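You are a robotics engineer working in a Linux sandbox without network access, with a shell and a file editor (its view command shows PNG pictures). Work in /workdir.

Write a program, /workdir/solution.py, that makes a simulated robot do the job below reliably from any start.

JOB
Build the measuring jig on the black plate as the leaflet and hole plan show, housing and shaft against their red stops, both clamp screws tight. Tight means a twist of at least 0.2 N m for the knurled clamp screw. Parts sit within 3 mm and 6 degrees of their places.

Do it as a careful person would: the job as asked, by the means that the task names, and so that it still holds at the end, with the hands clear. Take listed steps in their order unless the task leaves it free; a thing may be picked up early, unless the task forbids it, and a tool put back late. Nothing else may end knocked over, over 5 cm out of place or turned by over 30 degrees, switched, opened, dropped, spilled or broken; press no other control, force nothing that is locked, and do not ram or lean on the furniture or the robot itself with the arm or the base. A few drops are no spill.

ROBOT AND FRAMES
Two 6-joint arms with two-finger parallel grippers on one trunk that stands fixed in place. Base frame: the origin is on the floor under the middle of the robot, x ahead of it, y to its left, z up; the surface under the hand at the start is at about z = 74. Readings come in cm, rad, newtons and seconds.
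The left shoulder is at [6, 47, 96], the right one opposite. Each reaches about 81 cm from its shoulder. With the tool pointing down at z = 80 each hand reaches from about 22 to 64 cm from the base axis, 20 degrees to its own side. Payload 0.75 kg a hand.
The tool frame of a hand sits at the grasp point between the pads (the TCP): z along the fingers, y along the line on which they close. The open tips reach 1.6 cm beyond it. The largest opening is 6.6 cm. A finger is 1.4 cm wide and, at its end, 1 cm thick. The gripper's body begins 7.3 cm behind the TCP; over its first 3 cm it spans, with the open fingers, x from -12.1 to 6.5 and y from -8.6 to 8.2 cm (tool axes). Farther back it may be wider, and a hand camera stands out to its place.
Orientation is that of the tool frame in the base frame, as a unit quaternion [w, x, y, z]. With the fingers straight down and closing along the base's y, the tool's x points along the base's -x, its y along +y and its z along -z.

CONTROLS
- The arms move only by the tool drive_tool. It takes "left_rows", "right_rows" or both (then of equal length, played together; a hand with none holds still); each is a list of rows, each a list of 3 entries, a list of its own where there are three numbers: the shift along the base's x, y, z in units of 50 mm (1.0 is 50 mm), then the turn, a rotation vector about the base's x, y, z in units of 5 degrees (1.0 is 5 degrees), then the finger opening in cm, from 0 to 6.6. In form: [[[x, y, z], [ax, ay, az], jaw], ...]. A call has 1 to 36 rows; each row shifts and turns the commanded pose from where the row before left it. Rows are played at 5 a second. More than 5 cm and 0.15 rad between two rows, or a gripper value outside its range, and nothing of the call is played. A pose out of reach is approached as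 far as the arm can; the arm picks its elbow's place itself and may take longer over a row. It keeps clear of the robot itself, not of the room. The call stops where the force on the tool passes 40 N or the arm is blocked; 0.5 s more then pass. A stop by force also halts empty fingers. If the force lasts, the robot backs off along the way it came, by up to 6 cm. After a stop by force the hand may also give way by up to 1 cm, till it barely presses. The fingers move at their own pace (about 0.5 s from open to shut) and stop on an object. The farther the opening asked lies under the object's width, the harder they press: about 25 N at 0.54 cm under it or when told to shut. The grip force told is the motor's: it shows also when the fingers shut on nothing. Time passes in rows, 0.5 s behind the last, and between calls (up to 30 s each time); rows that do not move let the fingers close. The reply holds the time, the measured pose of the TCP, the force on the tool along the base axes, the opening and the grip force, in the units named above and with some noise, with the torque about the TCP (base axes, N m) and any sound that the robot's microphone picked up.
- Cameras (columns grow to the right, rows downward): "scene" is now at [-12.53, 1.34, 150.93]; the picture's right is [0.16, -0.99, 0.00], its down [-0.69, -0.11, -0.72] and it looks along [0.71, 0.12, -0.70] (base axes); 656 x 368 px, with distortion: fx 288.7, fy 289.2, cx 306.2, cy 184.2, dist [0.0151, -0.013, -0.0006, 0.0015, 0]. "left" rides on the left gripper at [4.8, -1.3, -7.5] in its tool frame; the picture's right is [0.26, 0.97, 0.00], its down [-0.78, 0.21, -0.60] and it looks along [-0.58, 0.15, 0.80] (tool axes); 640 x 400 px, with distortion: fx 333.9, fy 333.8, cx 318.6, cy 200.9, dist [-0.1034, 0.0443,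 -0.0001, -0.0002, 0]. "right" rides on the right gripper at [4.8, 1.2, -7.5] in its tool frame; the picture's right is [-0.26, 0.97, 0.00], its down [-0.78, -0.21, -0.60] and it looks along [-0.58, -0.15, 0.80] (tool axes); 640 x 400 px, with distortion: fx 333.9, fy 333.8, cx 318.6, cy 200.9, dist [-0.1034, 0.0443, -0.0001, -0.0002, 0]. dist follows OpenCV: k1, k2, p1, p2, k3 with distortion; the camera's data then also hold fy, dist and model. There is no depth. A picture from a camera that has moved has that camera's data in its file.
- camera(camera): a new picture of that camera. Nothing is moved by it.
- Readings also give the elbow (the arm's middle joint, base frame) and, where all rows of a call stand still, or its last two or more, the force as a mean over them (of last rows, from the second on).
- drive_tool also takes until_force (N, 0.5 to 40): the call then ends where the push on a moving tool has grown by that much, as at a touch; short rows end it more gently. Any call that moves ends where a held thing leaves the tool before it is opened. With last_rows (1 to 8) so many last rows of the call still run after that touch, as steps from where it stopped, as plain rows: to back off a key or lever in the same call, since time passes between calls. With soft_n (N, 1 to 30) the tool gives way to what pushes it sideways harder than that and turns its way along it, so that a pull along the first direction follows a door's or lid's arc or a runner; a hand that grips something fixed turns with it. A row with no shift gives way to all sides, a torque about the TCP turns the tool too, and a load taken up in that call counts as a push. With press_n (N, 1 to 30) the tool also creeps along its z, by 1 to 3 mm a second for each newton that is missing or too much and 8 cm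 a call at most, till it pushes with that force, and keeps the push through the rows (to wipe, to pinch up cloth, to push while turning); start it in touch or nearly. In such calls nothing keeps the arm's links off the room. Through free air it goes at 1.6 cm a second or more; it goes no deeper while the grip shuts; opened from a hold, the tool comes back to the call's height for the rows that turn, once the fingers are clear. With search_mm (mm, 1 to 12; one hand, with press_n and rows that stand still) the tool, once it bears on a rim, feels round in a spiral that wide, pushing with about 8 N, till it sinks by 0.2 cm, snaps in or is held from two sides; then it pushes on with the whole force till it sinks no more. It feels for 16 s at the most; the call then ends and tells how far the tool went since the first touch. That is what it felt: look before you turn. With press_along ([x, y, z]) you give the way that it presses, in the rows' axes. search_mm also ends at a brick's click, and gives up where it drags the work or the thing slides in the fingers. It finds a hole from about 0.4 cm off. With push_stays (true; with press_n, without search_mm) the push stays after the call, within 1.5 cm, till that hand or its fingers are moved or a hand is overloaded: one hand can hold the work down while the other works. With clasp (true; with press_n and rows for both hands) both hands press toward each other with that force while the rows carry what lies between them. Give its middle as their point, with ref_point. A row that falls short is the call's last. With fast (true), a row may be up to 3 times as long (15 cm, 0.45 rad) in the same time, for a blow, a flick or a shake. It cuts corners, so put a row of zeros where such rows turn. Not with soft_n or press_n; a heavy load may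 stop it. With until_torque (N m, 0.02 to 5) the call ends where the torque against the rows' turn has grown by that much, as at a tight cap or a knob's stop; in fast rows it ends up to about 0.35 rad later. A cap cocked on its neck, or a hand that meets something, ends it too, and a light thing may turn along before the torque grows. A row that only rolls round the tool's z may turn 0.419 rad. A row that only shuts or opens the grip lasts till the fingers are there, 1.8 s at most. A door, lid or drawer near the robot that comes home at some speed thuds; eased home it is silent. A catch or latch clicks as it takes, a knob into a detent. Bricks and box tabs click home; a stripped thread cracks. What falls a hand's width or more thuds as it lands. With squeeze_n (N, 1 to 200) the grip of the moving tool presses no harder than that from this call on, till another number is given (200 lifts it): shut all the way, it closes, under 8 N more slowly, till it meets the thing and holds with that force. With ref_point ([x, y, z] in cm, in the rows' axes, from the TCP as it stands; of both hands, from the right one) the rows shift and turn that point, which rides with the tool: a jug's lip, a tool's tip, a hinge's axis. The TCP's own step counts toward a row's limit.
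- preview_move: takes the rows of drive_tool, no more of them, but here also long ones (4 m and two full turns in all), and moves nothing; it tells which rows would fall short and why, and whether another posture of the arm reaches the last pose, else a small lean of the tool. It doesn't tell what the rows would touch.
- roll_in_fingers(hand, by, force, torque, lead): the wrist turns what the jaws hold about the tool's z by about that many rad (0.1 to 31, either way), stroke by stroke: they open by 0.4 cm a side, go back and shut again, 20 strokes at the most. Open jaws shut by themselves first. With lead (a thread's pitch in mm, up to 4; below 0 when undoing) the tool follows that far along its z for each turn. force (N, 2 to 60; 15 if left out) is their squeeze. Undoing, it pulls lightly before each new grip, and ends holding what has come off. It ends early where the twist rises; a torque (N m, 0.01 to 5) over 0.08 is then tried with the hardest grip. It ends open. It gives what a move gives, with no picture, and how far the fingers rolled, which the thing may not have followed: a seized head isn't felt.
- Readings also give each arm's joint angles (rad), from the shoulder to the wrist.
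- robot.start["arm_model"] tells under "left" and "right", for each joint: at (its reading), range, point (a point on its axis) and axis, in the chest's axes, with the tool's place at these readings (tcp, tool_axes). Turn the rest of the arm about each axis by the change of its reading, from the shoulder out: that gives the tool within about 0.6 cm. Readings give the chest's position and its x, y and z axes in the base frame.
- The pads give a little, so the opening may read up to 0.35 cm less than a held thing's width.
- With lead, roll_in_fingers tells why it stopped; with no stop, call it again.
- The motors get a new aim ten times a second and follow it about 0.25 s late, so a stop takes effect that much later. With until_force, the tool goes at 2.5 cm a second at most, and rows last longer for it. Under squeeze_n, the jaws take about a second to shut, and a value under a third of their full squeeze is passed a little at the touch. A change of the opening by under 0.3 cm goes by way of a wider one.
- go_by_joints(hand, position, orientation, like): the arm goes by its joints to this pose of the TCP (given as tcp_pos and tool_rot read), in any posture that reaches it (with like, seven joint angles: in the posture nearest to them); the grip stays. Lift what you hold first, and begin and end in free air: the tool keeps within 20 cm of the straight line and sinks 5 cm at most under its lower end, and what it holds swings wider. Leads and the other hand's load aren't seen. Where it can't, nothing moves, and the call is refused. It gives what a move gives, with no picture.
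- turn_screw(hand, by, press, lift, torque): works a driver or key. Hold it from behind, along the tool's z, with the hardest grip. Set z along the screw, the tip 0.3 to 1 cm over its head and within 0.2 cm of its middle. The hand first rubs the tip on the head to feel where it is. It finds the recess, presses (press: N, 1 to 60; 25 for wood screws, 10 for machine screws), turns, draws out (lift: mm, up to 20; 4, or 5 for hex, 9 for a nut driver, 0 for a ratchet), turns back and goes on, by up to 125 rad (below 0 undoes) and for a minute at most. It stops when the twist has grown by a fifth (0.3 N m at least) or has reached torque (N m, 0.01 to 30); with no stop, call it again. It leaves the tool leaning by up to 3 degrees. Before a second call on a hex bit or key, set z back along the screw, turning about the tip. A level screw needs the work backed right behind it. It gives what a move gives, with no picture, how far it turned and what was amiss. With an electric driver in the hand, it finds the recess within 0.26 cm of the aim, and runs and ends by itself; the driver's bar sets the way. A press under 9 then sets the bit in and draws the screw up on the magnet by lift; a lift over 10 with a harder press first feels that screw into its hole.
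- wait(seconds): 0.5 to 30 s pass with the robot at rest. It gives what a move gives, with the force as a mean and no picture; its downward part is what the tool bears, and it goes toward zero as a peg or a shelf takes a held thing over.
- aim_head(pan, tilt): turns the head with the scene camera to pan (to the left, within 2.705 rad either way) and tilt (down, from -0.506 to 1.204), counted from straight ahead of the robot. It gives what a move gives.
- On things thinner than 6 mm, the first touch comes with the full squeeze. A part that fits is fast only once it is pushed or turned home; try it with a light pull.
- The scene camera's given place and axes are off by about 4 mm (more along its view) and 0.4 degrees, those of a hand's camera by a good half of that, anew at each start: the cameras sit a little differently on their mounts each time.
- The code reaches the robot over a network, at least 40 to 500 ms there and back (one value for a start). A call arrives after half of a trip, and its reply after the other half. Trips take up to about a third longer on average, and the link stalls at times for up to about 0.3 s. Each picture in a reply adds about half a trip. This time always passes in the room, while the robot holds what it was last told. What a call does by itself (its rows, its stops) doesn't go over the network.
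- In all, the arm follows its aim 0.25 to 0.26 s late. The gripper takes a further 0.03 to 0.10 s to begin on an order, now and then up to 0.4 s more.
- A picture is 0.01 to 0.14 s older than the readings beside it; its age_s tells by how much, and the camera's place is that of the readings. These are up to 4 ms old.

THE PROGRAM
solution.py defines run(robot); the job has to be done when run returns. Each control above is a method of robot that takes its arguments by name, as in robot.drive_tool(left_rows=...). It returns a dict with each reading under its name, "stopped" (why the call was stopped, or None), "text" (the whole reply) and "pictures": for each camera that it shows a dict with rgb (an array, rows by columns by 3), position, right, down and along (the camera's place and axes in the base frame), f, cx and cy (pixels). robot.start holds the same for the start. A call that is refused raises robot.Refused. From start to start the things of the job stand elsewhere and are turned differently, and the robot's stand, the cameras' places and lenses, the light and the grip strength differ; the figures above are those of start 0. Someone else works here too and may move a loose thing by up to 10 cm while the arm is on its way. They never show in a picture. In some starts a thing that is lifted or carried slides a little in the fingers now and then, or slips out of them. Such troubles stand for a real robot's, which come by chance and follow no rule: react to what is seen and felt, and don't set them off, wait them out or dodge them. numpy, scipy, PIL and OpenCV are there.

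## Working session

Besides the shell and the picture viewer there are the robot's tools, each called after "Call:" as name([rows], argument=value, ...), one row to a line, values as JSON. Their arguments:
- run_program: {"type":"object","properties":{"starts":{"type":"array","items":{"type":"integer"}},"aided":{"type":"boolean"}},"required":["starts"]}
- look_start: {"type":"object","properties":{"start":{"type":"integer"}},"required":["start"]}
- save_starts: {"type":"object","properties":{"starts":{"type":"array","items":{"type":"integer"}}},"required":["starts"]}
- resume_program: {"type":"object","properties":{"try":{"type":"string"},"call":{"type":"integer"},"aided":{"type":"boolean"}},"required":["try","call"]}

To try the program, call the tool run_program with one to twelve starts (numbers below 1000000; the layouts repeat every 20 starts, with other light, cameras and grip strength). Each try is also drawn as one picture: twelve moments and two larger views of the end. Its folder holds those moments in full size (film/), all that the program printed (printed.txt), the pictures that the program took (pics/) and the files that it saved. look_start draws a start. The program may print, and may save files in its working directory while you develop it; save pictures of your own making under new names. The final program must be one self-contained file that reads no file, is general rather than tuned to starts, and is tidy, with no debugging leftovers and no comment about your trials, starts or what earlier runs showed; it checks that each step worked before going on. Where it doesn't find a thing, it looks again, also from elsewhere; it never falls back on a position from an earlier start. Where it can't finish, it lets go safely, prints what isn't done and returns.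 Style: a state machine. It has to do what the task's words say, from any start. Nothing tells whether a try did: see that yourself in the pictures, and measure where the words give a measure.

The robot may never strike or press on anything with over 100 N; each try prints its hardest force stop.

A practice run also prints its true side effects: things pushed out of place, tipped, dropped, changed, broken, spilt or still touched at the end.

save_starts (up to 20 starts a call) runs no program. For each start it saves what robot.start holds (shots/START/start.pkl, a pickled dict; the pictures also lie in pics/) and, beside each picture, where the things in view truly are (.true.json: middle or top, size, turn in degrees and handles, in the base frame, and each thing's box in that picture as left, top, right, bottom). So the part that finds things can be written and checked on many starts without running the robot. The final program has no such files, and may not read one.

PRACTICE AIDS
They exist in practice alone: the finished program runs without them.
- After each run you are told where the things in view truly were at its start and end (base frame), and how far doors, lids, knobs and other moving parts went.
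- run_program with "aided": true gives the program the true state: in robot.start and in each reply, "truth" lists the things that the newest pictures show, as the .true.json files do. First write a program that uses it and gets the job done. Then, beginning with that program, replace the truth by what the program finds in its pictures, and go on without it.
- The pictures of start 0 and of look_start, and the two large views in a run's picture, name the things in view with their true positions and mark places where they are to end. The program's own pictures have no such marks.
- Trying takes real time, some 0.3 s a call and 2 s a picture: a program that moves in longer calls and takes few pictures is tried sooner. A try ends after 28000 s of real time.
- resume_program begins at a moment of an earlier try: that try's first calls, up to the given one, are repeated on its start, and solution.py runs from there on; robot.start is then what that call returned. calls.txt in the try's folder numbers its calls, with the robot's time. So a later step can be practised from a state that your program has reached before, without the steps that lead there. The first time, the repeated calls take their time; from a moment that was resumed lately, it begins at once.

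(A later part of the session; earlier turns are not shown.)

```bash
cd /workdir && cat src/s70_job.py && cat lint.py && cat smoke.py
```

```text
# ---------------------------------------------------------------------------------------------
# The job
# ---------------------------------------------------------------------------------------------

MOST_STEPS, MOST_SETBACKS = 160, 10


class Foreman:
    """Decides what is to be moved next."""

    def __init__(self, cell):
        self.cell, self.checked = cell, {}

    def loose(self):
        return [thing for thing in self.cell.things if thing.kind.loose and thing.seat is None]

    def open_seats(self):
        return [seat for seat in JIG if all(thing.seat is not seat for thing in self.cell.things)]

    def slack_screws(self):
        return [thing for thing in self.cell.things if thing.kind is SCREWS and thing.seat and not thing.tight]

    def resting_on(self, thing):
        """The thing and all that would have to come off the jig before it."""
        pile = [thing]
        for other in sorted((other for other in self.cell.things if other.seat), key=lambda other: JIG.index(other.seat)):
            if any(one.seat.bears(other.seat) for one in pile):
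                pile.append(other)
        return pile

    def settled(self):
        """The things in the jig that are not to be put right any more."""
        return [thing for thing in self.cell.things if thing.seat
                and any(other.threaded() or other.mendings >= MOST_MENDINGS for other in self.resting_on(thing))]

    def aside(self, thing):
        """A move that takes the thing to where it can wait, or else one that helps toward that."""
        planner = Planner(self.cell, thing)
        seat = next(seat for seat in self.open_seats() + FULL_JIG if seat.kind is thing.kind)
        return planner.first_move(seat, direct=False) or planner.rescue()

    def early_move(self):
        """Bring out a thing that the jig would stand in the way of by the time that it is needed."""
        for thing in self.loose():
            seats = self.open_seats()
            if self.checked.get(thing) is not thing.pose and thing.mishaps < 4 and any(seat.kind is thing.kind for seat in seats):
                before = seats[:max(k for k, seat in enumerate(seats) if seat.kind is thing.kind)]
                gone = {seat.kind for seat in before} - {thing.kind}
                then = [other for other in self.cell.things if other.seat or other.kind not in gone]
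                later = Planner(self.cell, thing, then + [Thing(seat.kind, seat.pose) for seat in before]).grasp_cost(thing.pose)
                hindered = later > 5 and later >= Planner(self.cell, thing, then).grasp_cost(thing.pose) + 1
                move = self.aside(thing) if hindered else None
                if move:
                    return move
                self.checked[thing] = thing.pose

    def next_move(self, seat):
        """A move toward filling the seat: with a thing for it, or with one that is in the way."""
        things = [thing for thing in self.loose() if thing.kind is seat.kind]
        planners = [Planner(self.cell, thing) for thing in things]
        moves = list(filter(None, (planner.shove(seat) or planner.first_move(seat) for planner in planners)))
        if moves:
            return min(moves, key=lambda move: move.cost + 3 * move.thing.mishaps)
        for thing in things:
            nearness = {other: min(length(other.middle() - at) for at in (thing.middle(), place(seat.pose)))
                        for other in self.loose() if other is not thing}
            near = sorted((other for other in nearness if nearness[other] < 14), key=nearness.get)[:4]
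            for count in range(1, len(near) + 1):
                if Planner(self.cell, thing, [other for other in self.cell.things if other not in near[:count]]).first_move(seat):
                    move = self.aside(near[count - 1])
                    if move:
                        return move
        return next(filter(None, (planner.rescue() for planner in planners)), None)


class Job:
    """The state machine. Each state is a method that returns the next one; a setback in any of them
    leads to `recover`. `subject` is the thing being worked on, `flaws` are those that cannot be mended."""

    def __init__(self, robot):
        self.robot, self.cell = robot, Cell(robot)
        self.foreman, self.worker = Foreman(self.cell), Worker(self.cell)
        self.move, self.subject, self.inspection_due, self.flaws = None, None, False, []
        self.steps, self.in_a_row = 0, 0

    def run(self, state=None):
        state = state or self.prepare
        while state is not None:
            MARK(self, state)
            try:
                state = state()
            except (Setback, self.robot.Refused) as trouble:
                print('Setback:', trouble)
                LOG('SETBACK', trouble)
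                self.in_a_row += 1
                state = {self.give_up: self.withdraw, self.withdraw: self.report}.get(state, self.recover)

    def prepare(self):
        self.cell.draw_back()
        self.cell.find_work()
        return self.survey

    def survey(self):
        self.cell.search(ALL_KINDS, rounds=3)
        return self.choose

    def search(self):
        cell, lost = self.cell, self.cell.lost
        cell.views, cell.lost = [], None
        cell.search([lost.kind] if lost else [self.foreman.open_seats()[0].kind], lost and lost.middle())
        if lost:
            found = [thing for thing in cell.things if thing.kind is lost.kind][-1]
            found.mishaps, found.mendings, found.rescues = lost.mishaps, lost.mendings, lost.rescues
        return self.choose

    def choose(self):
        seats, self.subject, self.steps = self.foreman.open_seats(), None, self.steps + 1
        if self.steps > MOST_STEPS:
            return self.give_up
        if self.cell.lost:
            return self.search
        if self.inspection_due and len(seats) < len(JIG):
            return self.inspect
        for screw in self.foreman.slack_screws():
            if screw.mishaps < 6 and all(seat.kind is SCREWS for seat in seats):
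                self.subject = screw
                return self.run_down if screw.pose[Z, 3] > SCREW_NEARLY_DOWN else self.tighten
        if not seats:
            return self.withdraw
        if not any(thing.kind is seats[0].kind for thing in self.foreman.loose()):
            return self.search
        self.move = self.foreman.early_move() or self.foreman.next_move(seats[0])
        if self.move is None:
            self.cell.forget(next(thing for thing in self.foreman.loose() if thing.kind is seats[0].kind))
            raise Setback('no way to bring a %s to %s' % (seats[0].kind.name, seats[0].name))
        self.subject = self.move.thing
        if isinstance(self.move, Sweep):
            return self.sweep
        return self.shove if self.move.stance is None else self.fetch

    def fetch(self):
        self.subject.rescues += self.move.rough
        self.worker.take(self.move)
        self.worker.lift(self.move.arm)
        return self.put

    def put(self):
        self.worker.put(self.move.arm, self.move.seat, self.move.stance)
        if self.subject.seat:
            self.in_a_row = 0
            self.inspection_due = self.subject.kind in (HOUSINGS, STRAPS, SCREWS)
        return self.choose

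    def shove(self):
        self.worker.shove(self.move)
        self.in_a_row, self.inspection_due = 0, True
        return self.choose

    def sweep(self):
        self.subject.rescues += 1
        self.worker.sweep(self.move)
        return self.choose

    def run_down(self):
        self.worker.run_down(self.subject)
        return self.tighten

    def tighten(self):
        self.worker.tighten(self.subject)
        self.in_a_row, self.inspection_due = 0, True
        return self.choose

    def inspect(self):
        self.inspection_due, settled = False, self.foreman.settled()
        wrong, views = self.worker.inspect(settled)
        self.flaws, mendable = [thing for thing in wrong if thing in settled], [thing for thing in wrong if thing not in settled]
        for thing in sum(([one] if Planner(self.cell, one).shove(one.seat) else self.foreman.resting_on(one) for one in mendable), []):
            thing.seat = None
        for thing in mendable:
            thing.mendings += thing.kind not in (SHAFTS, HOUSINGS)
            print('The %s has to be put right.' % thing.kind.name)
            self.worker.locate(thing, views)
        return self.choose

    def recover(self):
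        if self.subject:
            self.subject.mishaps += 1
            self.subject, self.inspection_due = None, True
        if self.in_a_row >= MOST_SETBACKS:
            return self.give_up
        for arm in self.cell.arms:
            if arm.held:
                self.worker.holds(arm)
            if arm.held and not arm.load:
                self.worker.open(arm)
            if arm.held:
                self.worker.let_go(arm)
        return self.choose if self.cell.mat is not None else self.prepare

    def give_up(self):
        for arm in self.cell.arms:
            if arm.held:
                self.worker.drop(arm)
        return self.withdraw

    def withdraw(self):
        if self.cell.working:
            self.cell.park(self.cell.working)
        return self.report

    def report(self):
        undone = ['%s at %s' % (seat.kind.name, seat.name) for seat in self.foreman.open_seats()]
        undone += ['the screw at %s is not tight' % screw.seat.name for screw in self.foreman.slack_screws()]
        undone += ['the %s at %s is out of place' % (thing.kind.name, thing.seat.name) for thing in self.flaws if thing.seat]
        print('Not done: ' + '; '.join(undone) if undone else 'The jig is built.')


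def run(robot):
    Job(robot).run()
import dis,builtins,sys,ast
src=open('/workdir/solution.py').read(); code=compile(src,'solution.py','exec'); ns={}; exec(code,ns)
used=set()
def walk(c):
    for i in dis.get_instructions(c):
        if i.opname in('LOAD_GLOBAL','LOAD_NAME'):
            used.add(i.argval)
            if i.opname=='LOAD_GLOBAL' and i.argval not in ns and not hasattr(builtins,i.argval): print('UNDEFINED',i.argval,'in',c.co_name)
    for k in c.co_consts:
        if hasattr(k,'co_code'): walk(k)
walk(code)
T=ast.parse(src); stored={n.attr for n in ast.walk(T) if isinstance(n,ast.Attribute) and isinstance(n.ctx,ast.Store)}|{n.name for n in ast.walk(T) if isinstance(n,ast.FunctionDef)}|{t.id for c in ast.walk(T) if isinstance(c,ast.ClassDef) for n in c.body if isinstance(n,(ast.Assign,ast.AnnAssign)) for t in ast.walk(n) if isinstance(t,ast.Name)}
for n in ast.walk(T):
    if isinstance(n,ast.Attribute) and isinstance(n.value,ast.Name) and n.value.id in('self','arm','cell','part','kind','thing','view','job') and n.attr not in stored: print('UNKNOWN ATTR',n.value.id,n.attr,n.lineno)
if len(sys.argv)>1:
    attrs={n.attr for n in ast.walk(T) if isinstance(n,ast.Attribute) and isinstance(n.ctx,ast.Load)}
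    print('unused',[k for k in ns if k not in used and not k.startswith('__')],[k for k in stored if k not in attrs and k not in used and not k.startswith('__')])
# offline smoke test of the execution with ideal joints and "perfect" perception
import os,sys; os.makedirs('/tmp/sm',exist_ok=True)
from tp import *
import dv
os.chdir('/tmp/sm'); os.system('rm -rf /tmp/sm/*')
G=dv.__dict__; exec(open('/workdir/src/xh.py').read(),G); G['_fit']=lambda shape,pose,views,*a,**k:(pose,.9,10.)
G['PROBE']=True
os.chdir('/workdir'); c=load(int(sys.argv[1])); os.chdir('/tmp/sm')
w=G['Wire'](c.robot); job=Job(w); job.cell=c; c.robot=w; job.foreman.cell=job.worker.cell=c
for a in c.arms: a.robot=w
for a in c.arms: w.r.cmd[a.side]=a.shoulder@forward(a.aim)
fk=w.r; dt=fk.drive_tool
def drive(**kw):
    out=dt(**kw)
    for a in c.arms:
        shut=out[a.side+'_opening']==0
        if shut: out[a.side+'_opening']=job.worker.width-.14
        out[a.side+'_grip_force']=0; out[a.side+'_moment']=[0,0,.5 if shut and any(t.kind is SCREWS and t.seat and not t.tight and t.pose[2,3]<4.3 for t in c.things) else 0]
    return out
fk.drive_tool=drive
pr=Arm.press
Arm.press=lambda s,p,t,w=0,e=0:(s.edge(p,t),0.)[1]
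if len(sys.argv)>2: JIG[:]=[JIG[k] for k in eval(sys.argv[2])]
job.run(job.choose); print(fk.calls,fk.rows)
import resource; print('peak MB',resource.getrusage(0).ru_maxrss//1024)
```

```bash
cd /workdir && cat src/s10_geometry.py src/s15_shapes.py
```

```text
"""Builds the measuring jig on the hole plate with two soft arms and three cameras.

Lengths are in cm and angles in rad. Poses are 4x4 matrices, often stacked along leading axes.
The world frame is the plate's: origin in the middle of its top face, x away from the robot,
y to the left and z up.
"""
import collections
import contextlib
import itertools

import cv2
import numpy as np
from scipy.optimize import least_squares
from scipy.spatial import ConvexHull
from scipy.spatial.transform import Rotation

X, Y, Z = 0, 1, 2
DEG = np.pi / 180
UP = np.array([0.0, 0.0, 1.0])


# ---------------------------------------------------------------------------------------------
# Geometry
# ---------------------------------------------------------------------------------------------

def turn(axis, angle):
    """Pose(s) that turn about one coordinate axis."""
    angle = np.asarray(angle, float)
    i, j = (axis + 1) % 3, (axis + 2) % 3
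    out = np.zeros(angle.shape + (4, 4))
    out[..., axis, axis] = out[..., 3, 3] = 1
    out[..., i, i] = out[..., j, j] = np.cos(angle)
    out[..., j, i] = np.sin(angle)
    out[..., i, j] = -np.sin(angle)
    return out


def shift(x=0.0, y=0.0, z=0.0):
    """Pose(s) that only shift."""
    offset = np.stack(np.broadcast_arrays(x, y, z), -1)
    out = np.tile(np.eye(4), offset.shape[:-1] + (1, 1))
    out[..., :3, 3] = offset
    return out


def pose_from(rotation, position):
    out = shift(*position)
    out[:3, :3] = rotation
    return out


def place(pose):
    return pose[..., :3, 3]


def inverse(pose):
    out = np.zeros_like(pose)
    out[..., :3, :3] = np.swapaxes(pose[..., :3, :3], -1, -2)
    out[..., :3, 3] = -(out[..., :3, :3] @ pose[..., :3, 3:])[..., 0]
    out[..., 3, 3] = 1
    return out


def apply(pose, points):
    """Points (n, 3) carried by the pose(s)."""
    moved = pose[..., :3, :].reshape(-1, 4) @ np.vstack([np.transpose(points), np.ones(len(points))])
    return np.swapaxes(moved.reshape(pose.shape[:-2] + (3, len(points))), -1, -2)


def moved(pose, offset):
    """The pose(s) shifted along the outer axes."""
    return shift(*np.moveaxis(offset, -1, 0)) @ pose


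def nudged(pose, step):
    """The pose shifted by step[:3] and turned about its own origin by step[3:], in outer axes."""
    rotation = Rotation.from_rotvec(step[3:]).as_matrix()
    return pose_from(rotation @ pose[:3, :3], place(pose) + step[:3])


def gap(start, end):
    """The step for which nudged(start, step) is end."""
    rotation = end[..., :3, :3] @ np.swapaxes(start[..., :3, :3], -1, -2)
    return np.concatenate([place(end) - place(start), Rotation.from_matrix(rotation).as_rotvec()], -1)


def length(vectors):
    return np.sqrt(np.einsum('...i,...i', vectors, vectors))


def unit(vectors):
    return vectors / np.maximum(length(vectors), 1e-9)[..., None]


def first(items):
    return items[0]


def batches(items, size):
    return np.array_split(items, len(items) // size + 1)


def grid(*axes):
    """All combinations of the given values, one to a row."""
    return np.stack(np.meshgrid(*axes, indexing='ij'), -1).reshape(-1, len(axes)).astype(float)


class Lookup:
    """A function of space, worked out once on a lattice."""

    def __init__(self, function, low, high, step):
        axes = [np.arange(a, b + step, step) for a, b in zip(low, high)]
        self.low, self.step, self.size = np.array(low), step, np.array([len(axis) for axis in axes])
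        self.points = grid(*axes)
        self.values = function(self.points).reshape(self.size)

    def __call__(self, points):
        cells = [(points[..., axis] / self.step + (0.5 - low / self.step)).astype(int) for axis, low in enumerate(self.low)]
        return self.values.ravel()[np.ravel_multi_index(cells, self.size, mode='clip')]


# ---------------------------------------------------------------------------------------------
# Kinematics, in the frame of a shoulder. Joints: waist, upper arm from the vertical, bend of
# the elbow, roll of the forearm, pitch of the wrist, spin of the hand.
# ---------------------------------------------------------------------------------------------

UPPER_ARM, FOREARM, HAND = 30.594, 30.0, 19.97
ELBOW_CRANK = 0.1974
JOINT_LOW = np.array([-2.2, -1.2, 0.25, -2.0, 0.25, -2.98])
JOINT_HIGH = np.array([2.2, 1.41, 2.7, 2.0, 2.13, 2.98])
FLANGE = turn(Y, np.pi / 2)


def links(joints):
    """Poses of elbow, wrist and tool."""
    waist, upper, bend, roll, pitch, spin = np.moveaxis(joints, -1, 0)
    elbow = turn(Z, waist) @ turn(Y, upper) @ shift(z=UPPER_ARM) @ turn(Y, bend - np.pi / 2)
    wrist = elbow @ shift(x=FOREARM) @ turn(X, roll)
    return elbow, wrist, wrist @ turn(Y, pitch) @ turn(X, spin) @ FLANGE @ shift(z=HAND)


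def forward(joints):
    return links(joints)[2]


def backward(tool):
    """Joints for the tool pose(s); beyond the reach the elbow comes out straight."""
    wrist = place(tool) - HAND * tool[..., :3, Z]
    waist = np.arctan2(wrist[..., Y], wrist[..., X])
    span = np.clip(length(wrist), 1.0, UPPER_ARM + FOREARM)
    bend = np.arccos(np.clip((span ** 2 - UPPER_ARM ** 2 - FOREARM ** 2) / (2 * UPPER_ARM * FOREARM), -1, 1))
    upper = (np.arctan2(length(wrist[..., :2]), wrist[..., Z])
             - np.arctan2(FOREARM * np.sin(bend), UPPER_ARM + FOREARM * np.cos(bend)))
    rest = turn(Y, np.pi / 2 - upper - bend) @ turn(Z, -waist) @ tool @ FLANGE.T
    return np.stack([waist, upper, bend, np.arctan2(rest[..., 1, 0], -rest[..., 2, 0]),
                     np.arccos(np.clip(rest[..., 0, 0], -1, 1)), np.arctan2(rest[..., 0, 1], rest[..., 0, 2])], -1)


def weight_torques(joints, load=0.0):
    """Rough torque (N m) of the arm's weight and of a load (kg) about each joint."""
    elbow, wrist, tool = links(joints)
    torques = np.zeros(np.shape(joints))
    weights = [(place(elbow) / 2, 0.8, 1), ((place(elbow) + place(wrist)) / 2, 0.75, 2),
               ((place(wrist) + place(tool)) / 2, 0.8, 4), (place(tool), load, 4)]
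    axes = [(1, elbow[..., :3, Y], 0.0), (2, elbow[..., :3, Y], place(elbow)),
            (3, wrist[..., :3, X], place(wrist)), (4, wrist[..., :3, Y], place(wrist))]
    for (centre, mass, last), (joint, axis, pivot) in itertools.product(weights, axes):
        if joint <= last:
            lever = centre - pivot
            torques[..., joint] += 0.0981 * mass * (lever[..., X] * axis[..., Y] - lever[..., Y] * axis[..., X])
    return torques


# ---------------------------------------------------------------------------------------------
# Shapes, each a union of convex pieces
# ---------------------------------------------------------------------------------------------

def circle(radius, z=0.0, x=0.0, y=0.0, count=24):
    angles = (np.arange(count) + 0.5) * 2 * np.pi / count
    return np.c_[x + radius * np.cos(angles), y + radius * np.sin(angles), np.full(count, z)]


def lathe(*profile):
    """Corners of a turned piece, given as (radius, z) pairs."""
    return np.vstack([circle(radius, z) for radius, z in profile])


def rod(radius, bottom, top, chamfer=0.0):
    return lathe((radius - chamfer, bottom), (radius, bottom + chamfer), (radius, top - chamfer), (radius - chamfer, top))


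def sphere(radius, z):
    heights = np.linspace(-1, 1, 202)[1:-1]
    angles, widths = np.arange(200) * np.pi * (3 - 5 ** 0.5), np.sqrt(1 - heights ** 2)
    return np.c_[widths * np.cos(angles), widths * np.sin(angles), heights] * radius * 1.012 + [0, 0, z]


def prism(outline, axis, low, high):
    return np.vstack([np.insert(np.array(outline, float), axis, end, axis=1) for end in (low, high)])


class Shape:
    """`marks` are (radius, z, x, y, facing) of the rims of holes, which show but are no obstacle."""

    def __init__(self, pieces, marks=(), spacing=0.25):
        self.corners = np.vstack(pieces)
        self.centre = (self.corners.min(0) + self.corners.max(0)) / 2
        self.radius = length(self.corners - self.centre).max()
        hulls = [ConvexHull(piece) for piece in pieces]
        self.planes = [np.unique(hull.equations.round(6), axis=0) for hull in hulls]
        rows = []
        for hull, own in zip(hulls, self.planes):
            found = np.vstack([self.along_edge(*hull.points[np.delete(hull.simplices[face], k)],
                                               *hull.equations[[face, other], :3], spacing)
                               for (face, k), other in np.ndenumerate(hull.neighbors)
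                               if face < other and hull.equations[face, :3] @ hull.equations[other, :3] < 0.9999])
            for planes in self.planes:
                if planes is not own:
                    found = found[(found[:, :3] @ planes[:, :3].T + planes[:, 3]).max(1) > 0.01]
            rows.append(found)
        self.skin = np.vstack([self.corners] + [found[:, :3] for found in rows])
        self.skin = self.skin[np.unique((self.skin / spacing).round(), axis=0, return_index=True)[1]]
        for radius, z, x, y, facing in marks:
            rim = circle(radius, z, x, y, 16)
            rows += [self.along_edge(a, b, [0, 0, facing], [0, 0, facing], spacing) for a, b in zip(rim, np.roll(rim, 1, 0))]
        rows = np.vstack(rows)
        self.points, self.tangents, self.first, self.second = np.split(rows[:, :12], 4, axis=1)
        self.lengths = rows[:, 12]
        bend = (self.first * self.second).sum(1)
        self.sharp = (bend < 0.82) | (bend > 0.99999)

    @staticmethod
    def along_edge(start, end, first, second, spacing):
        count = int(length(end - start) / spacing) + 1
        points = start + (np.arange(count)[:, None] + 0.5) / count * (end - start)
        return np.c_[points, np.tile(np.r_[unit(end - start), first, second, length(end - start) / count], (count, 1))]

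    def distance(self, points):
        """Distance to the shape, negative inside; a little short off its corners."""
        return np.concatenate([np.min([(planes[:, :3] @ some.T + planes[:, 3:]).max(0) for planes in self.planes], axis=0)
                               for some in batches(points, 4000)])

    def entry(self, eye, rays, grow=0.0):
        """How far along each ray the shape, grown by a margin, begins; infinite for a miss."""
        nearest = np.full(len(rays), np.inf)
        for planes in self.planes:
            outside = planes[:, :3] @ eye + planes[:, 3] - grow + 1e-9
            rates = (planes[:, :3] / -outside[:, None]) @ rays.T
            enters = rates[outside > 0].min(0, initial=1e6)
            hit = enters > rates[outside < 0].max(0, initial=1e-9)
            nearest[hit] = np.minimum(nearest[hit], 1 / enters[hit])
        return nearest

    def edges(self, eye):
        """Indices of the edge points that show from here, the directions across them, and which of
        them lie on the outline, where that direction points outward."""
        sight = self.points - eye
        first, second = (sight * self.first).sum(1) < 0, (sight * self.second).sum(1) < 0
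        index = np.nonzero((first != second) | (first & self.sharp))[0]
        index = index[self.entry(eye, sight[index], -0.015) > 1 - 0.03 / length(sight[index])]
        across = unit(np.cross(self.tangents[index], sight[index]))
        across *= np.where((across * (self.first + self.second)[index]).sum(1) < 0, -1, 1)[:, None]
        return index, across, np.isinf(self.entry(eye, sight[index] + 0.06 * across))


def box(half_x, half_y, bottom, top):
    return grid([-half_x, half_x], [-half_y, half_y], [bottom, top])


# Parts that go into a hole have their origin where the spigot begins, and z up.
SPIGOT = lathe((0.32, -1.2), (0.39, -1.05), (0.39, 0))
REST = Shape([SPIGOT, rod(0.9, 0, 2.0, 0.07)])
STOP = Shape([SPIGOT, lathe((0.59, 0), (0.59, 4.25), (0.42, 4.42))])
HEEL = Shape([SPIGOT, rod(0.79, 0, 3.19), lathe((0.3, 3.19), (0.3, 3.68), (0.2, 3.8))])
BALL = Shape([SPIGOT, lathe((0.9, 0), (0.9, 1.4), (0.29, 1.8)), rod(0.29, 1.8, 3.6), sphere(1.0, 4.42)])
VEE = Shape([SPIGOT] + [prism([(0, 0), (side * 1.4, 0), (side * 1.4, 3.0), (side * 1.13, 3.0), (0, 1.87)], Y, -0.7, 0.7)
                        for side in (-1, 1)])
HOUSING = Shape([grid([-4.1, 6.7], [-4.2, 2.4], [0, 1.2]), rod(1.75, 1.2, 2.8)], [(1.07, 2.8, 0, 0, 1)], 0.4)
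SHAFT = Shape([rod(0.8, -5.03, 5.03), rod(1.2, -1.3, 1.3)], spacing=0.35)
STRAP = Shape([prism([(x, side * y) for x, y in ((-3.8, 0.6), (-2.65, 0.9), (3.8, 0.9)) for side in (-1, 1)], Z, 0, 1)],
              [(radius, z, x, 0, 2 * z - 1) for radius, x in ((0.45, 0), (0.35, 3)) for z in (0, 1)], 0.3)
SCREW = Shape([lathe((0.31, -4.97), (0.37, -4.9), (0.37, 0)), rod(0.78, 0, 0.9), lathe((1.17, 0.9), (1.29, 1.02), (1.29, 2.1))])

# What stays where it is. The plate's origin is on its top, that of the others on the table.
TABLE = -2.0
PLATE = Shape([box(8.25, 14.3, TABLE, 0), box(8.25, 16.4, TABLE, TABLE + 0.35)], spacing=1.0)
PIN_RACK = Shape([box(10.65, 7.6, 0, 2.1), box(10.65, 9.0, 0, 0.4)], spacing=0.8)
SCREW_RACK = Shape([box(1.5, 5.05, 0, 3.75), box(1.5, 6.6, 0, 0.4)], spacing=0.5)
CRADLE = Shape([box(6.2, 2.2, 0, 0.25)] + [box(0.45, 0.3, 0.25, 1.55) + at for at in grid([-3.8, 3.8], [-1.15, 1.15], [0])],
               spacing=0.5)
SHEET = Shape([prism([(0, 0), (14.85, 25.9), (15.5, 25.9), (19, 0)], Y, -21, 21)], spacing=3.0)

# The robot's own deck (base frame); the foot of an arm and a parked arm (frame of its shoulder).
DECK = Shape([grid([-45, 18.5], [-68, 68], [76, 83.3])], spacing=10.0)
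TURRET = Shape([rod(9.5, -13, 4)], spacing=5.0)
PARKED_ARM = Shape([grid([-10, 37], [-10, 10], [-4, 36])], spacing=10.0)

# The finger on the tool's +y side with the gripper shut, and the rest of the hand.
FINGER_PIECES = [np.vstack([grid([-0.25, 0.75], [0.03, 0.28], [1.8]), grid([-2.6, 2.35], [0.6, 3.0], [-5.3]),
                            grid([-2.9, 2.65], [1.2], [-5.3])]),
                 np.vstack([grid([-2.3, 2.2], [0.8, 2.7], [-4.2]), grid([-2.9, 2.85], [0.6, 3.0], [-5.3]),
                            grid([-2.4, 2.4], [0.6, 4.0], [-7.3])])]
FINGERS = {side: Shape([piece * [1, side, 1] for piece in FINGER_PIECES], spacing=0.5) for side in (-1, 1)}


def finger_bodies(tool, opening):
    return [(shape, tool @ shift(y=side * opening / 2)) for side, shape in FINGERS.items()]


def hull_points(corners, spacing):
    """Points all over the faces of a convex piece, about `spacing` apart."""
    hull, points = ConvexHull(corners), []
    for a, b, c in hull.points[hull.simplices]:
        shares = grid(*[np.linspace(0, 1, int(2 * max(length(b - a), length(c - a)) / spacing) + 2)] * 2)
        points.append(a + shares[shares.sum(1) < 1.001] @ [b - a, c - a])
    points = np.vstack([hull.points[hull.vertices]] + points)
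    first = np.unique((points / spacing).round(), axis=0, return_index=True)[1]
    return points[np.union1d(first, np.arange(len(hull.vertices)))]


FINGER_END = grid([-0.25, 0.75], [0.92], [1.15])
FINGER_POINTS = np.vstack([hull_points(np.vstack([FINGER_PIECES[0], FINGER_END]), 0.7), hull_points(FINGER_PIECES[1], 1.5)])
PALM_POINTS = np.vstack([hull_points(grid(*sides), spacing) for *sides, spacing in (
    ([-2.7, 2.2], [-8.6, 8.6], [-10, -7.3], 1.6), ([2.2, 6.5], [-2.9, 2.9], [-10.3, -7.3], 1.5),
    ([-12.1, -6.5], [-2.4, 2.4], [-14.3, -9.7], 2.0), ([-6.5, 2.5], [-3.5, 3.5], [-23, -10], 3.5))])


def hand_points(opening):
    """Points on the hand in the tool frame, and the room (cm) that each needs around it."""
    finger = FINGER_POINTS + [0, opening / 2, 0]
    points = np.vstack([finger, finger * [1, -1, 1], PALM_POINTS])
    return points, np.interp(points[:, Z], [-10, -5, 1.8], [0.9, 0.35, 0.1])


def clearance(poses, points, needs, bodies, floor=TABLE, enough=1.0):
    """For each pose: how much more room than they need its points have, up to `enough`."""
    if len(poses) > 300:
        return np.concatenate([clearance(some, points, needs, bodies, floor, enough) for some in batches(poses, 300)])
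    world, needs = apply(poses, points), np.broadcast_to(needs, len(points))
    room = np.minimum(world[..., Z] - floor - needs, enough)
    for shape, pose in bodies:
        corners = apply(pose, shape.corners)
        low, high = corners.min(0) - enough - 1, corners.max(0) + enough + 1
        i, j = np.nonzero((world[..., Z] < high[Z]) & (world[..., Y] > low[Y]) & (world[..., Y] < high[Y]))
        near = (world[i, j, X] > low[X]) & (world[i, j, X] < high[X])
        i, j = i[near], j[near]
        room[i, j] = np.minimum(room[i, j], shape.distance(apply(inverse(pose), world[i, j])) - needs[j])
    return room.min(-1)
```

```bash
cd /workdir && cat src/s20_arm.py; cat src/xh.py src/dev_log.py
```

```text
# ---------------------------------------------------------------------------------------------
# One arm: its calibrated model and a controller that allows for the friction in its joints
# ---------------------------------------------------------------------------------------------

FULL_OPENING = 6.6
READ_JOINTS = [0, 1, 3, 4, 5, 6]
SAGGING_JOINTS = [1, 2, 3, 4]
OFFSETS, LENS, SAG, FOOT = slice(0, 6), slice(6, 12), slice(12, 16), slice(16, 22)
ERROR_SPREAD = np.repeat([0.04, 0.18, 0.004, 0.002, 0.35, 0.005], [6, 3, 3, 4, 3, 3])
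WAIST, UPPER_JOINT, ELBOW, EASY_JOINTS = 0, 1, 2, [0, 3, 4, 5]
WAG, SHOULDER_END = 0.01, 1.405
LAG_RANGE = np.array([0.006, 0.03, 0.02, 0.008, 0.008, 0.008])


class Setback(Exception):
    """A step did not work; the state machine looks again and tries anew."""


def camera_pose(picture):
    """Where the robot says that the camera of this picture is, in the base frame."""
    axes = np.array([picture['right'], picture['down'], picture['along']]).T
    return pose_from(Rotation.from_matrix(axes).as_matrix(), picture['position'])


class Arm:
    """`errors` holds how far the joints' readings, the camera's mount and the arm's foot are off,
    and how much the links sag. `trim` is what the latest sight of the plate added to the joints."""

    def __init__(self, robot, side):
        self.robot, self.side = robot, side
        chest = np.array(robot.start['chest position'])
        self.shoulder = shift(*(chest + robot.start['arm_model'][side]['point'][1]))
        self.mount = inverse(self.read_tool(robot.start)) @ camera_pose(robot.start['pictures'][side])
        self.base = np.eye(4)
        self.errors, self.trim = np.zeros(len(ERROR_SPREAD)), np.zeros(6)
        self.load, self.jaw = 0.0, FULL_OPENING
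        self.held, self.grip = None, None
        self.lag_learnt = np.zeros((2, 6))
        self.take(robot.start)
        self.aim, self.aim_known, self.elbow_rests = self.joints.copy(), False, False

    def read_tool(self, reply):
        w, x, y, z = reply[self.side + '_tool_rot']
        return pose_from(Rotation.from_quat([x, y, z, w]).as_matrix(), reply[self.side + '_tcp_pos'])

    def take(self, reply):
        self.reply = reply
        self.joints = backward(inverse(self.shoulder) @ self.read_tool(reply))
        self.opening = reply[self.side + '_opening']

    def bending(self, joints, errors, load):
        angles = np.zeros(np.shape(joints)) + errors[OFFSETS]
        angles[..., SAGGING_JOINTS] += errors[SAG] * weight_torques(joints, load)[..., SAGGING_JOINTS]
        return angles

    def foot(self, base, errors):
        return nudged(base @ self.shoulder, errors[FOOT])

    def tool(self, joints=None):
        """True pose of the tool in the world at these readings."""
        joints = self.joints if joints is None else joints
        return self.foot(self.base, self.errors) @ forward(joints + self.trim + self.bending(joints, self.errors, self.load))

    def joints_for(self, tool):
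        """The readings at which the tool truly has this pose."""
        true = backward(inverse(self.foot(self.base, self.errors)) @ tool)
        joints = true - self.trim - self.bending(true - self.errors[OFFSETS], self.errors, self.load)
        joints[..., 2] = np.where(true[..., 2] > 0, joints[..., 2], 0.0)
        return joints

    def lens(self, errors=None):
        """True pose of the camera in the tool frame."""
        return nudged(self.mount, (self.errors if errors is None else errors)[LENS])

    def lag(self, joints, way):
        """How far the command must lie from the joints for them to slide the given way (-1 or 1); at 0
        friction holds them most surely."""
        torque = weight_torques(joints, self.load)
        middle = torque * [0, -2.65, -1.6, 0, -1.0, 0] + [0, -6, 0, 0, 0, 0]
        half = np.abs(torque) * [0, 1.45, 2.3, 0, 1.0, 0] + [2, 8.5, 1, 2.5, 2.5, 2.5]
        return (middle + way * half) / 1000 + (self.lag_learnt[1] * (1 + way) + self.lag_learnt[0] * (1 - way)) / 2

    def play(self, aims, jaws=None, **options):
        """Send the command through these joint angles, one to a row unless that is too long a step.
        Returns whether all rows were played."""
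        jaws = np.full(len(aims), self.jaw) if jaws is None else jaws
        rows = []
        for aim, jaw in zip(np.minimum(aims, np.where(np.arange(6) == UPPER_JOINT, SHOULDER_END, np.inf)), jaws):
            for count in itertools.count(2):
                poses = forward(np.linspace(self.aim, aim, count))
                steps = gap(poses[:-1], poses[1:])
                if length(steps[:, :3]).max() < 4.5 and length(steps[:, 3:]).max() < 0.14:
                    break
            rows += [[(step[:3] / 5).tolist(), (step[3:] / DEG / 5).tolist(), float(jaw)] for step in steps]
            self.aim = aim
        self.jaw = float(jaws[-1])
        for first in range(0, len(rows), 36):
            self.take(self.robot.drive_tool(**{self.side + '_rows': rows[first:first + 36]}, **options))
            if self.reply['stopped'] or any('out of reach' in key or 'fall' in key for key in self.reply):
                self.lose_aim()
                return False
        return True

    def lose_aim(self):
        self.aim = self.joints + self.lag(self.joints, 0)
        self.aim_known = False

    def find_aim(self):
        """In free air: set the command to a known pose close to where the hand is. Rows only give
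        steps, so a stop or the sum of many small errors leaves the command unknown."""
        joints = self.aim if self.aim_known else np.clip(self.joints + self.lag(self.joints, -1), JOINT_LOW, JOINT_HIGH - 0.01)
        tool = self.shoulder @ forward(joints)
        x, y, z, w = Rotation.from_matrix(tool[:3, :3]).as_quat()
        try:
            before = self.joints
            self.take(self.robot.go_by_joints(hand=self.side, position=place(tool).tolist(), orientation=[w, x, y, z],
                                              like=self.reply[self.side + '_joint angles']))
            LOG('    sync', self.aim_known, (self.joints - before) * 1000, self.lag_learnt.ravel() * 1000)
        except self.robot.Refused as trouble:
            LOG('   !! refused', trouble)
            return
        self.aim, self.aim_known, self.elbow_rests = joints, True, False

    def follow(self, path, learn=True, **options):
        """Lead the joints through these readings. Each joint's slack is taken up before it turns."""
        before, self.elbow_rests = self.joints, False
        path = np.vstack([before, path])
        lag = np.clip(self.aim - before, self.lag(before, -1), self.lag(before, 1))
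        aims, way = [], np.zeros(6)
        for k in range(1, len(path)):
            ahead = path[min(k + 2, len(path) - 1)] - path[k - 1]
            way = np.where(np.abs(ahead) > 0.0006, np.sign(ahead), way)
            lag = np.where(way != 0, self.lag(path[k], way), lag)
            if k == 1 and len(path) > 2:
                aims.append(before + lag)
            aims.append(path[k] + lag)
        if not self.play(aims + aims[-1:], **options):
            return False
        if learn:
            self.learn(path[-1], way)
        return True

    def learn(self, wanted, way):
        """After a move through free air: correct the lags by what the joints fell short."""
        miss = np.clip(wanted - self.joints, -0.01, 0.01) * [0.5, 0.6, 0.6, 0.4, 0.4, 0.4]
        self.lag_learnt = np.clip(self.lag_learnt + np.array([way < -0.9, way > 0.9]) * miss, -LAG_RANGE, LAG_RANGE)

    def insist(self, played):
        if not played:
            raise Setback('the %s arm was stopped: %s' % (self.side, self.reply['stopped'] or 'out of reach'))

    def line(self, goal, pace=0.6):
        """Readings along the straight way from the tool's pose to the goal, `pace` cm to a row."""
        start = self.tool()
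        step = gap(start, goal)
        count = int(max(length(step[:3]) / pace, length(step[3:]) / 0.1)) + 1
        return self.joints_for(np.array([nudged(start, step * k / count) for k in range(1, count + 1)]))

    def slide(self, goal, pace=0.6, **options):
        path = self.line(goal, pace)
        if (path[:, ELBOW] < 0.15).any() or path[-1, UPPER_JOINT] > SHOULDER_END + 0.025 or (np.abs(path[:, 5]) > 3.04).any():
            raise Setback('a move would leave the reach of the arm')
        self.insist(self.follow(path, **options))

    def edge(self, point, target, upright=True, learn=True, wag=0.0):
        """One small step of `point` (a pose in the tool frame) toward the target. The elbow rests, and
        so does the stiff shoulder unless the step is to go up or down. The waist may wag on the way."""
        now, free = self.tool() @ point, EASY_JOINTS + [UPPER_JOINT] if upright else EASY_JOINTS
        rates = gap(now, self.tool(self.joints + 0.001 * np.eye(6)[free]) @ point) / 0.001
        weights = np.array([1, 1, 1 if upright else 0.1, 1.5, 1.5, 1.5])
        step = np.zeros(6)
        step[free] = np.linalg.lstsq(np.vstack([rates.T * weights[:, None], 0.6 * np.eye(len(free))]),
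                                     np.r_[gap(now, target) * weights, np.zeros(len(free))], rcond=None)[0]
        way, wanted = np.clip(step / 0.002, -1, 1), self.joints + step
        if upright:
            way[UPPER_JOINT] = np.sign(step[UPPER_JOINT])
        if wag:
            way[WAIST] = 1
        aim = wanted + self.lag(wanted, way)
        aim[ELBOW] = self.aim[ELBOW] if self.elbow_rests else aim[ELBOW]
        self.insist(self.play(aim + np.outer([0, wag, 0, -wag, -wag, 0] if wag else [0, 0], np.eye(6)[WAIST])))
        self.elbow_rests = True
        if learn:
            self.learn(wanted, way)
        LOG('    edge', 'want', gap(now, target)[:3] * 10, 'left', gap(self.tool() @ point, target) * [10, 10, 10, 57, 57, 57], 'F', self.reply[self.side + '_ft_force'], 'dq', (wanted - self.joints) * 1000, learn, wag)

    def settle(self, point, target, across=0.1, height=0.12, tries=6):
        """Correct until `point` is at the target, or the hand has come down on something."""
        heights = []
        for _ in range(tries):
            miss = gap(self.tool() @ point, target)
            heights.append(-miss[Z])
            if len(heights) > 2 and min(heights[-3:]) > max(height, heights[-3] - 0.06):
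                break
            if length(miss[:2]) > 0.8 or length(miss[3:]) > 2.5 * DEG:
                self.slide(target @ inverse(point))
            elif abs(miss[Z]) > height or length(miss[:2]) > across:
                self.edge(point, target, abs(miss[Z]) > height)
            else:
                break

    def hoist(self, point, target, way=UP):
        """Raise `point` to the height of the target, keeping it on the line that leads there this way."""
        for _ in range(9):
            below = gap(self.tool() @ point, target)[Z]
            if below > 0.15:
                self.edge(point, moved(target, min(1.0 - below, 0.2) * way), learn=False)

    def press(self, point, target, wag=0.0, enough=-0.6):
        """Lower `point` straight toward the target till it sinks no more, or is low enough; returns how far
        above the target that is."""
        height, stalls = gap(target, self.tool() @ point)[Z], 0
        while stalls < 3 and height > enough:
            lead = np.clip(0.6 * height, 0.3 + 0.1 * stalls, 0.7)
            self.edge(point, moved(target, (height - lead) * UP), learn=False, wag=wag * (stalls > 0 and height > 0.2))
            before, height = height, gap(target, self.tool() @ point)[Z]
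            stalls = stalls + 1 + (height < 0.15) if before - height < 0.07 else 0
        return height

    def seek(self, point, mouth, short, aside, wag):
        """Draw `point` lightly over the surface, outward from `short` of the mouth of a hole, `aside` of it
        and wagging. Returns whether it has dropped in."""
        outward = unit((place(mouth) - place(self.base @ self.shoulder)) * [1, 1, 0])
        mouth, along, stalls = moved(mouth, aside * np.cross(UP, outward)), -short, 0
        self.settle(point, moved(mouth, along * outward + 0.3 * UP), 0.12, 0.22, 4)
        miss = gap(mouth, self.tool() @ point)
        for _ in range(14):
            height = miss[Z]
            self.edge(point, moved(mouth, along * outward + (height - 0.3 - 0.04 * min(stalls, 3)) * UP), learn=False, wag=wag * (height < 0.22))
            miss = gap(mouth, self.tool() @ point)
            LOG('      along %.2f at %.2f %.2f h %.2f' % (along, miss[:3] @ outward, np.cross(outward, miss[:3])[Z], miss[Z]))
            if miss[Z] < -0.45:
                return True
            if height - miss[Z] < 0.07:
                stalls += 1
                along += 0.09 * (miss[Z] < 0.3)
                if stalls > 1 and max(along, miss[:3] @ outward) > 0.3:
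                    break
        return False

    def relax(self):
        """Stop pushing on what the hand touches."""
        self.insist(self.play([self.joints + self.lag(self.joints, 0)] * 2))

    def set_jaw(self, opening, rows=3, **options):
        self.insist(self.play([self.aim] * rows, np.full(rows, opening), **options))


# ---- development harness ----
import time,pickle,os,traceback,io
np.set_printoptions(precision=2,suppress=True,linewidth=220)
_LOGF=[None]
def LOG(*a,end='\n'):
    if _LOGF[0] is None: _LOGF[0]=open('log.txt','a',buffering=1)
    print(*a,end=end,file=_LOGF[0])
START=int(os.getcwd().split('start')[-1]) if 'start' in os.getcwd() else -1
CS={2:(56,-5),3:(41,0),4:(41,10),5:(41,10),13:(41,10),17:(41,10),6:(51,0),19:(51,0),10:(56,0),11:(41,20),16:(36,5)}
CENTRE=np.r_[CS.get(START%20,(46,5)),76]
class Wire:
    def __init__(s,robot): s.r=robot; s.start=robot.start; s.Refused=robot.Refused; s.calls=0; s.pics=0; s.clock=0; s.truth=[]
    def __getattr__(s,name):
        f=getattr(s.r,name)
        def call(**kw):
            s.calls+=1; out=f(**kw); s.clock=out.get('clock',s.clock)
            if out.get('truth'): s.truth=out['truth']
            if name=='camera':
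                s.pics+=1; s.truth=out.get('truth',[])
                for p in out['pictures'].values(): p['id']=s.pics
            odd={k:v for k,v in out.items() if k not in s.start and k not in('stopped','text','taken','truth','pictures') and 'joints allow' not in k and 'mean force' not in k and 'stops so far' not in k}
            if odd or out.get('stopped'): LOG('   !!',s.calls,out.get('stopped'),odd)
            return out
        return call
def _names():
    N={id(v):k for k,v in globals().items() if isinstance(v,(Kind,Shape)) or (isinstance(v,type) and k[0].isupper())}
    N.update({id(s):'JIG%d'%k for k,s in enumerate(FULL_JIG)}); N.update({id(v):'FINGERS%d'%k for k,v in FINGERS.items()}); return N
FULL_JIG=list(JIG)
def dumps(obj):
    N=_names(); f=io.BytesIO(); p=pickle.Pickler(f); p.persistent_id=lambda o:'robot' if isinstance(o,Wire) else N.get(id(o)); p.dump(obj); return f.getvalue()
def loads(b,robot=None):
    u=pickle.Unpickler(io.BytesIO(b))
    u.persistent_load=lambda k:robot if k=='robot' else FULL_JIG[int(k[3:])] if k[:3]=='JIG' else FINGERS[int(k[7:])] if k[:7]=='FINGERS' and k[-1]=='1' else globals()[k]
    return u.load()
_fit=fit; _REC=[False,None]
def fit(shape,pose,views,*a,**kw):
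    out=_fit(shape,pose,views,*a,**kw)
    if _REC[0]:
        V=[(v.pid,v.pose,v.fingers,v.slack) for v in views]
        with open('fits.pkl','ab') as f: pickle.dump(dumps((_REC[1].robot.calls,shape,pose,V,a,kw,out)),f)
    return out
_vinit=View.__init__
def _vi(s,picture,*a,**k): _vinit(s,picture,*a,**k); s.pid=picture.get('id',0)
View.__init__=_vi
def TRUE(job,thing):
    T=[t for t in job.robot.truth if thing.kind.name in t['name']]
    if T:
        t=min(T,key=lambda t:length(t['centre']-CENTRE-thing.middle())); return 'truth %s yaw %s tilt %s est-true %s'%((t['centre']-CENTRE),t['yaw'],t['tilt'],(thing.middle()-t['centre']+CENTRE)*10)
    return ''
def SY(w,screw):
    T=[t for t in w.truth if 'clamp screw' in t['name'] and length(t['centre']-CENTRE-screw.middle())<1.5]
    return 'yaw %s z %s'%(T[0]['yaw'],T[0]['centre'][2]) if T else 'yaw ?'
_stroke=globals().get('_stroke',Worker.stroke)
def _st(self,arm,screw,holds,dry):
    t=_stroke(self,arm,screw,holds,dry); LOG('   sy',SY(arm.robot,screw)); return t
Worker.stroke=_st
_tighten=globals().get('_tighten',Worker.tighten)
def _ti(self,screw):
    _tighten(self,screw)
    if not PROBE: return
    arm,holds=Planner(self.cell,screw).arc(45*DEG); pad=shift(*PAD); tools=screw.pose@holds
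    self.approach(arm,backed_off(tools[0],2),SCREWS.widths[0]+JAW_ROOM); self.sight_screw(arm,screw); arm.slide(tools[0])
    for dry,T in [(1,.1),(1,.2),(0,.2),(0,.27),(0,.34),(0,.41),(0,.5)]:
        arm.settle(pad,tools[0]@pad,.1,.15,5)
        if not dry: arm.set_jaw(0.,5)
        played=arm.follow(arm.joints_for(moved(tools,-.1*UP)),learn=False,until_torque=T)
        twist=arm.tool()[:3,Z]@arm.reply[arm.side+'_moment']/arm.tool()[Z,Z]
        LOG('   probe dry %d T %.2f trig %d twist %.2f turned %.0f grip %.1f open %.2f'%(dry,T,not played,twist,gap(tools[0],arm.tool())[5]/DEG,arm.reply[arm.side+'_grip_force'],arm.opening),SY(arm.robot,screw))
        arm.relax(); arm.set_jaw(SCREWS.widths[0]+JAW_ROOM,3); arm.find_aim()
        k=np.abs(gap(tools,arm.tool())[:,5]).argmin()
        arm.insist(arm.follow(arm.joints_for(moved(tools[k::-1],.1*UP))))
        if played and not dry and T>.3: break
Worker.tighten=_ti
_T0=time.time(); _LAST=[None]
class Enough(Exception): pass
def MARK(job,state):
    name=state.__name__; m=job.move; w=job.robot; _REC[:]=[name not in('survey','search','prepare'),job]
    if _LAST[0] in('put','fetch','sweep','shove') and m: LOG('   ',TRUE(job,m.thing))
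    _LAST[0]=name
    txt=''
    if name in('fetch','shove'): txt='%s %s > %s %s cost %.1f lean %.0f%s w%.1f'%(m.thing.kind.name,m.thing.middle(),m.seat.name,m.arm.side,m.cost,np.arccos(min(1,-m.tool[2,2]))/DEG,'c' if m.tool[2,0]<0 else 'd',m.width)
    if name=='put': T=m.stance@m.hold; txt='lean %.0f%s'%(np.arccos(min(1,-T[2,2]))/DEG,'c' if T[2,0]<0 else 'd')
    if name=='sweep': txt='%s %s %s'%(m.thing.kind.name,m.thing.middle(),place(m.end)-place(m.start))
    LOG('[%s] call %d pic %d sim %.0f real %.0f cpu %.0f'%(name,w.calls,w.pics,w.clock,time.time()-_T0,time.process_time()),txt)
    if name in('choose',):
        job.cell.views=[]; os.makedirs('st',exist_ok=True); open('st/%d.pkl'%w.calls,'wb').write(dumps((job,name,list(JIG),{k:v for k,v in w.start.items() if k!='truth'} if not os.path.exists('st/start') else None)))
        if not os.path.exists('st/start'): open('st/start','wb').write(pickle.dumps(w.start))
    if name=='choose' and time.time()-_T0>LIMIT: raise Enough()
LIMIT=1e9; PROBE=False; SUBSETS={}; RESUME={}
def run(robot):
    w=Wire(robot); state=None
    if START in SUBSETS: JIG[:]=[FULL_JIG[k] for k in SUBSETS[START]]
    if START in RESUME:
        d,n=RESUME[START]; job,name,jig,_=loads(open('/workdir/runs/%s/st/%d.pkl'%(d,n),'rb').read(),w); JIG[:]=jig; w.calls=n
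        w.start=pickle.load(open('/workdir/runs/%s/st/start'%d,'rb')); state=getattr(job,name)
    else: job=Job(w)
    try: EXP(job) if 'EXP' in globals() else job.run(state)
    except Enough: print('time limit')
    except Exception: LOG(traceback.format_exc()); print(traceback.format_exc()[-300:])
    LOG('END',w.calls,w.pics,w.clock,time.time()-_T0,time.process_time())


# ---- development only ----
import pickle, time, os
class Logged:
    def __init__(s, robot):
        s.r = robot; s.start = robot.start; s.Refused = robot.Refused; s.log = [('start', {}, robot.start)]; s.t0 = time.time()
    def __getattr__(s, name):
        f = getattr(s.r, name)
        def call(**kw):
            try: out = f(**kw)
            except s.Refused as e:
                s.log.append((name, kw, e.args)); raise
            s.log.append((name, kw, out)); return out
        return call
    def note(s, *a): s.log.append(('note', a, None))
    def save(s): pickle.dump(s.log, open('log.pkl', 'wb'))
```

```bash
cd /workdir && grep -n "LOG\|MARK\|DEBUG\|MAPS\|FULL_JIG\|\.after\|prior" src/s[0-9]*.py | cut -c1-200
```

```text
src/s20_arm.py:120:            LOG('    sync', self.aim_known, (self.joints - before) * 1000, self.lag_learnt.ravel() * 1000)
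src/s20_arm.py:122:            LOG('   !! refused', trouble)
src/s20_arm.py:187:        LOG('    edge', 'want', gap(now, target)[:3] * 10, 'left', gap(self.tool() @ point, target) * [10, 10, 10, 57, 57, 57], 'F', self.reply[self.side + '_ft_force'], 'dq', (want
src/s20_arm.py:233:            LOG('      along %.2f at %.2f %.2f h %.2f' % (along, miss[:3] @ outward, np.cross(outward, miss[:3])[Z], miss[Z]))
src/s35_fit.py:98:def fit(shape, pose, views, spread, bodies=(), reaches=(0.3, 0.2, 0.12, 0.07, 0.05), prior=None, pivot=None):
src/s35_fit.py:100:    prior at the shape's pivot. Returns the pose, the share of its edges that are there, and their length."""
src/s35_fit.py:102:    prior = (pose if prior is None else prior) @ middle
src/s35_fit.py:121:        pull = np.r_[gap(pose @ middle, prior), -offsets.ravel()]
src/s45_find.py:185:            DEBUG and print('      ', kind.name, seed, '%.2f %.2f %.0f' % (score, support, extent), place(pose), pose[2, :3], stage)
src/s45_find.py:235:        DEBUG and MAPS.append(strength)
src/s45_find.py:255:DEBUG = False; MAPS = []
src/s45_find.py:256:def LOG(*a): print(*a)
src/s50_cell.py:297:            LOG('search', attempt, len(self.views), [kind.name for kind in self.lacking(kinds)], np.array(doubts[:4]).round().tolist())
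src/s55_plan.py:163:            taken = bodies_of(self.others)[1:] + [(seat.kind.shape, seat.pose) for seat in FULL_JIG]
src/s55_plan.py:261:        LOG('  rough holds', len(holds))
src/s60_work.py:43:            LOG('   trim', found[2], gap(view.pose, found[0]) * [10, 10, 10, 57, 57, 57])
src/s60_work.py:47:            LOG('   no rings', len(holes))
src/s60_work.py:70:            LOG('   locate', ['%.2f' % one[0] for one in fits], gap(pose, kind.nearest_twin(found, pose)) * [10, 10, 10, 57, 57, 57], place(found))
src/s60_work.py:100:                LOG('   off', off * [10, 10, 10, 57, 57, 57])
src/s60_work.py:106:            LOG('   grip', off * [10, 10, 10, 57, 57, 57], arm.opening, move.width, arm.reply[arm.side + '_grip_force'])
src/s60_work.py:154:        LOG('   in hand %.2f %.2f %.1f' % (initial[1], best[1], best[2]), gap(arm.grip @ shift(*pivot), best[0] @ shift(*pivot)) * [10, 10, 10, 57, 57, 57], arm.opening)
src/s60_work.py:164:        LOG('   strap %.2f %.1f' % (support, extent), strap.seat.miss(pose) * [10, 10, 10, 57, 57, 57])
src/s60_work.py:179:                LOG('   pressed %.2f' % height, gap(target, arm.tool() @ point) * [10, 10, 10, 57, 57, 57])
src/s60_work.py:183:                LOG('   missed')
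src/s60_work.py:194:        LOG('   laid %.2f' % height, gap(stance, arm.tool() @ arm.grip) * [10, 10, 10, 57, 57, 57])
src/s60_work.py:207:            LOG('   pushed %.2f' % support, seat.gaps(pose) * 10, lead * [10, 10, 10, 57, 57, 57])
src/s60_work.py:251:            LOG('   confirm %.2f %.1f' % (support, extent), seat.miss(pose) * [10, 10, 10, 57, 57, 57], seat.gaps(pose) * 10)
src/s60_work.py:283:            LOG('   inspect', thing.kind.name, thing.seat.name, covered, '%.2f %.1f' % (support, extent), thing.seat.miss(pose) * [10, 10, 10, 57, 57, 57], thing.seat.gaps(pose) * 
src/s60_work.py:291:                LOG('   apart', stop.seat.name, '%.2f' % apart)
src/s60_work.py:325:        LOG('   screw %.2f' % support, place(pose), 'expected %.2f' % screw.pose[Z, 3], np.arccos(pose[2, 2]) / DEG)
src/s60_work.py:342:        LOG('   stroke', arm.opening, 'twist %.2f' % twist, arm.reply[arm.side + '_moment'], arm.reply[arm.side + '_ft_force'], gap(tools[-1] @ pad, arm.tool() @ pad) * [10, 10, 10
src/s60_work.py:355:        LOG('  arc', arm.side, turns * 360, np.arccos(min(1, -holds[0, 2, 2])) / DEG, holds[0, 2, 0])
src/s70_job.py:41:        seat = next(seat for seat in self.open_seats() + FULL_JIG if seat.kind is thing.kind)
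src/s70_job.py:91:            MARK(self, state)
src/s70_job.py:96:                LOG('SETBACK', trouble)
```

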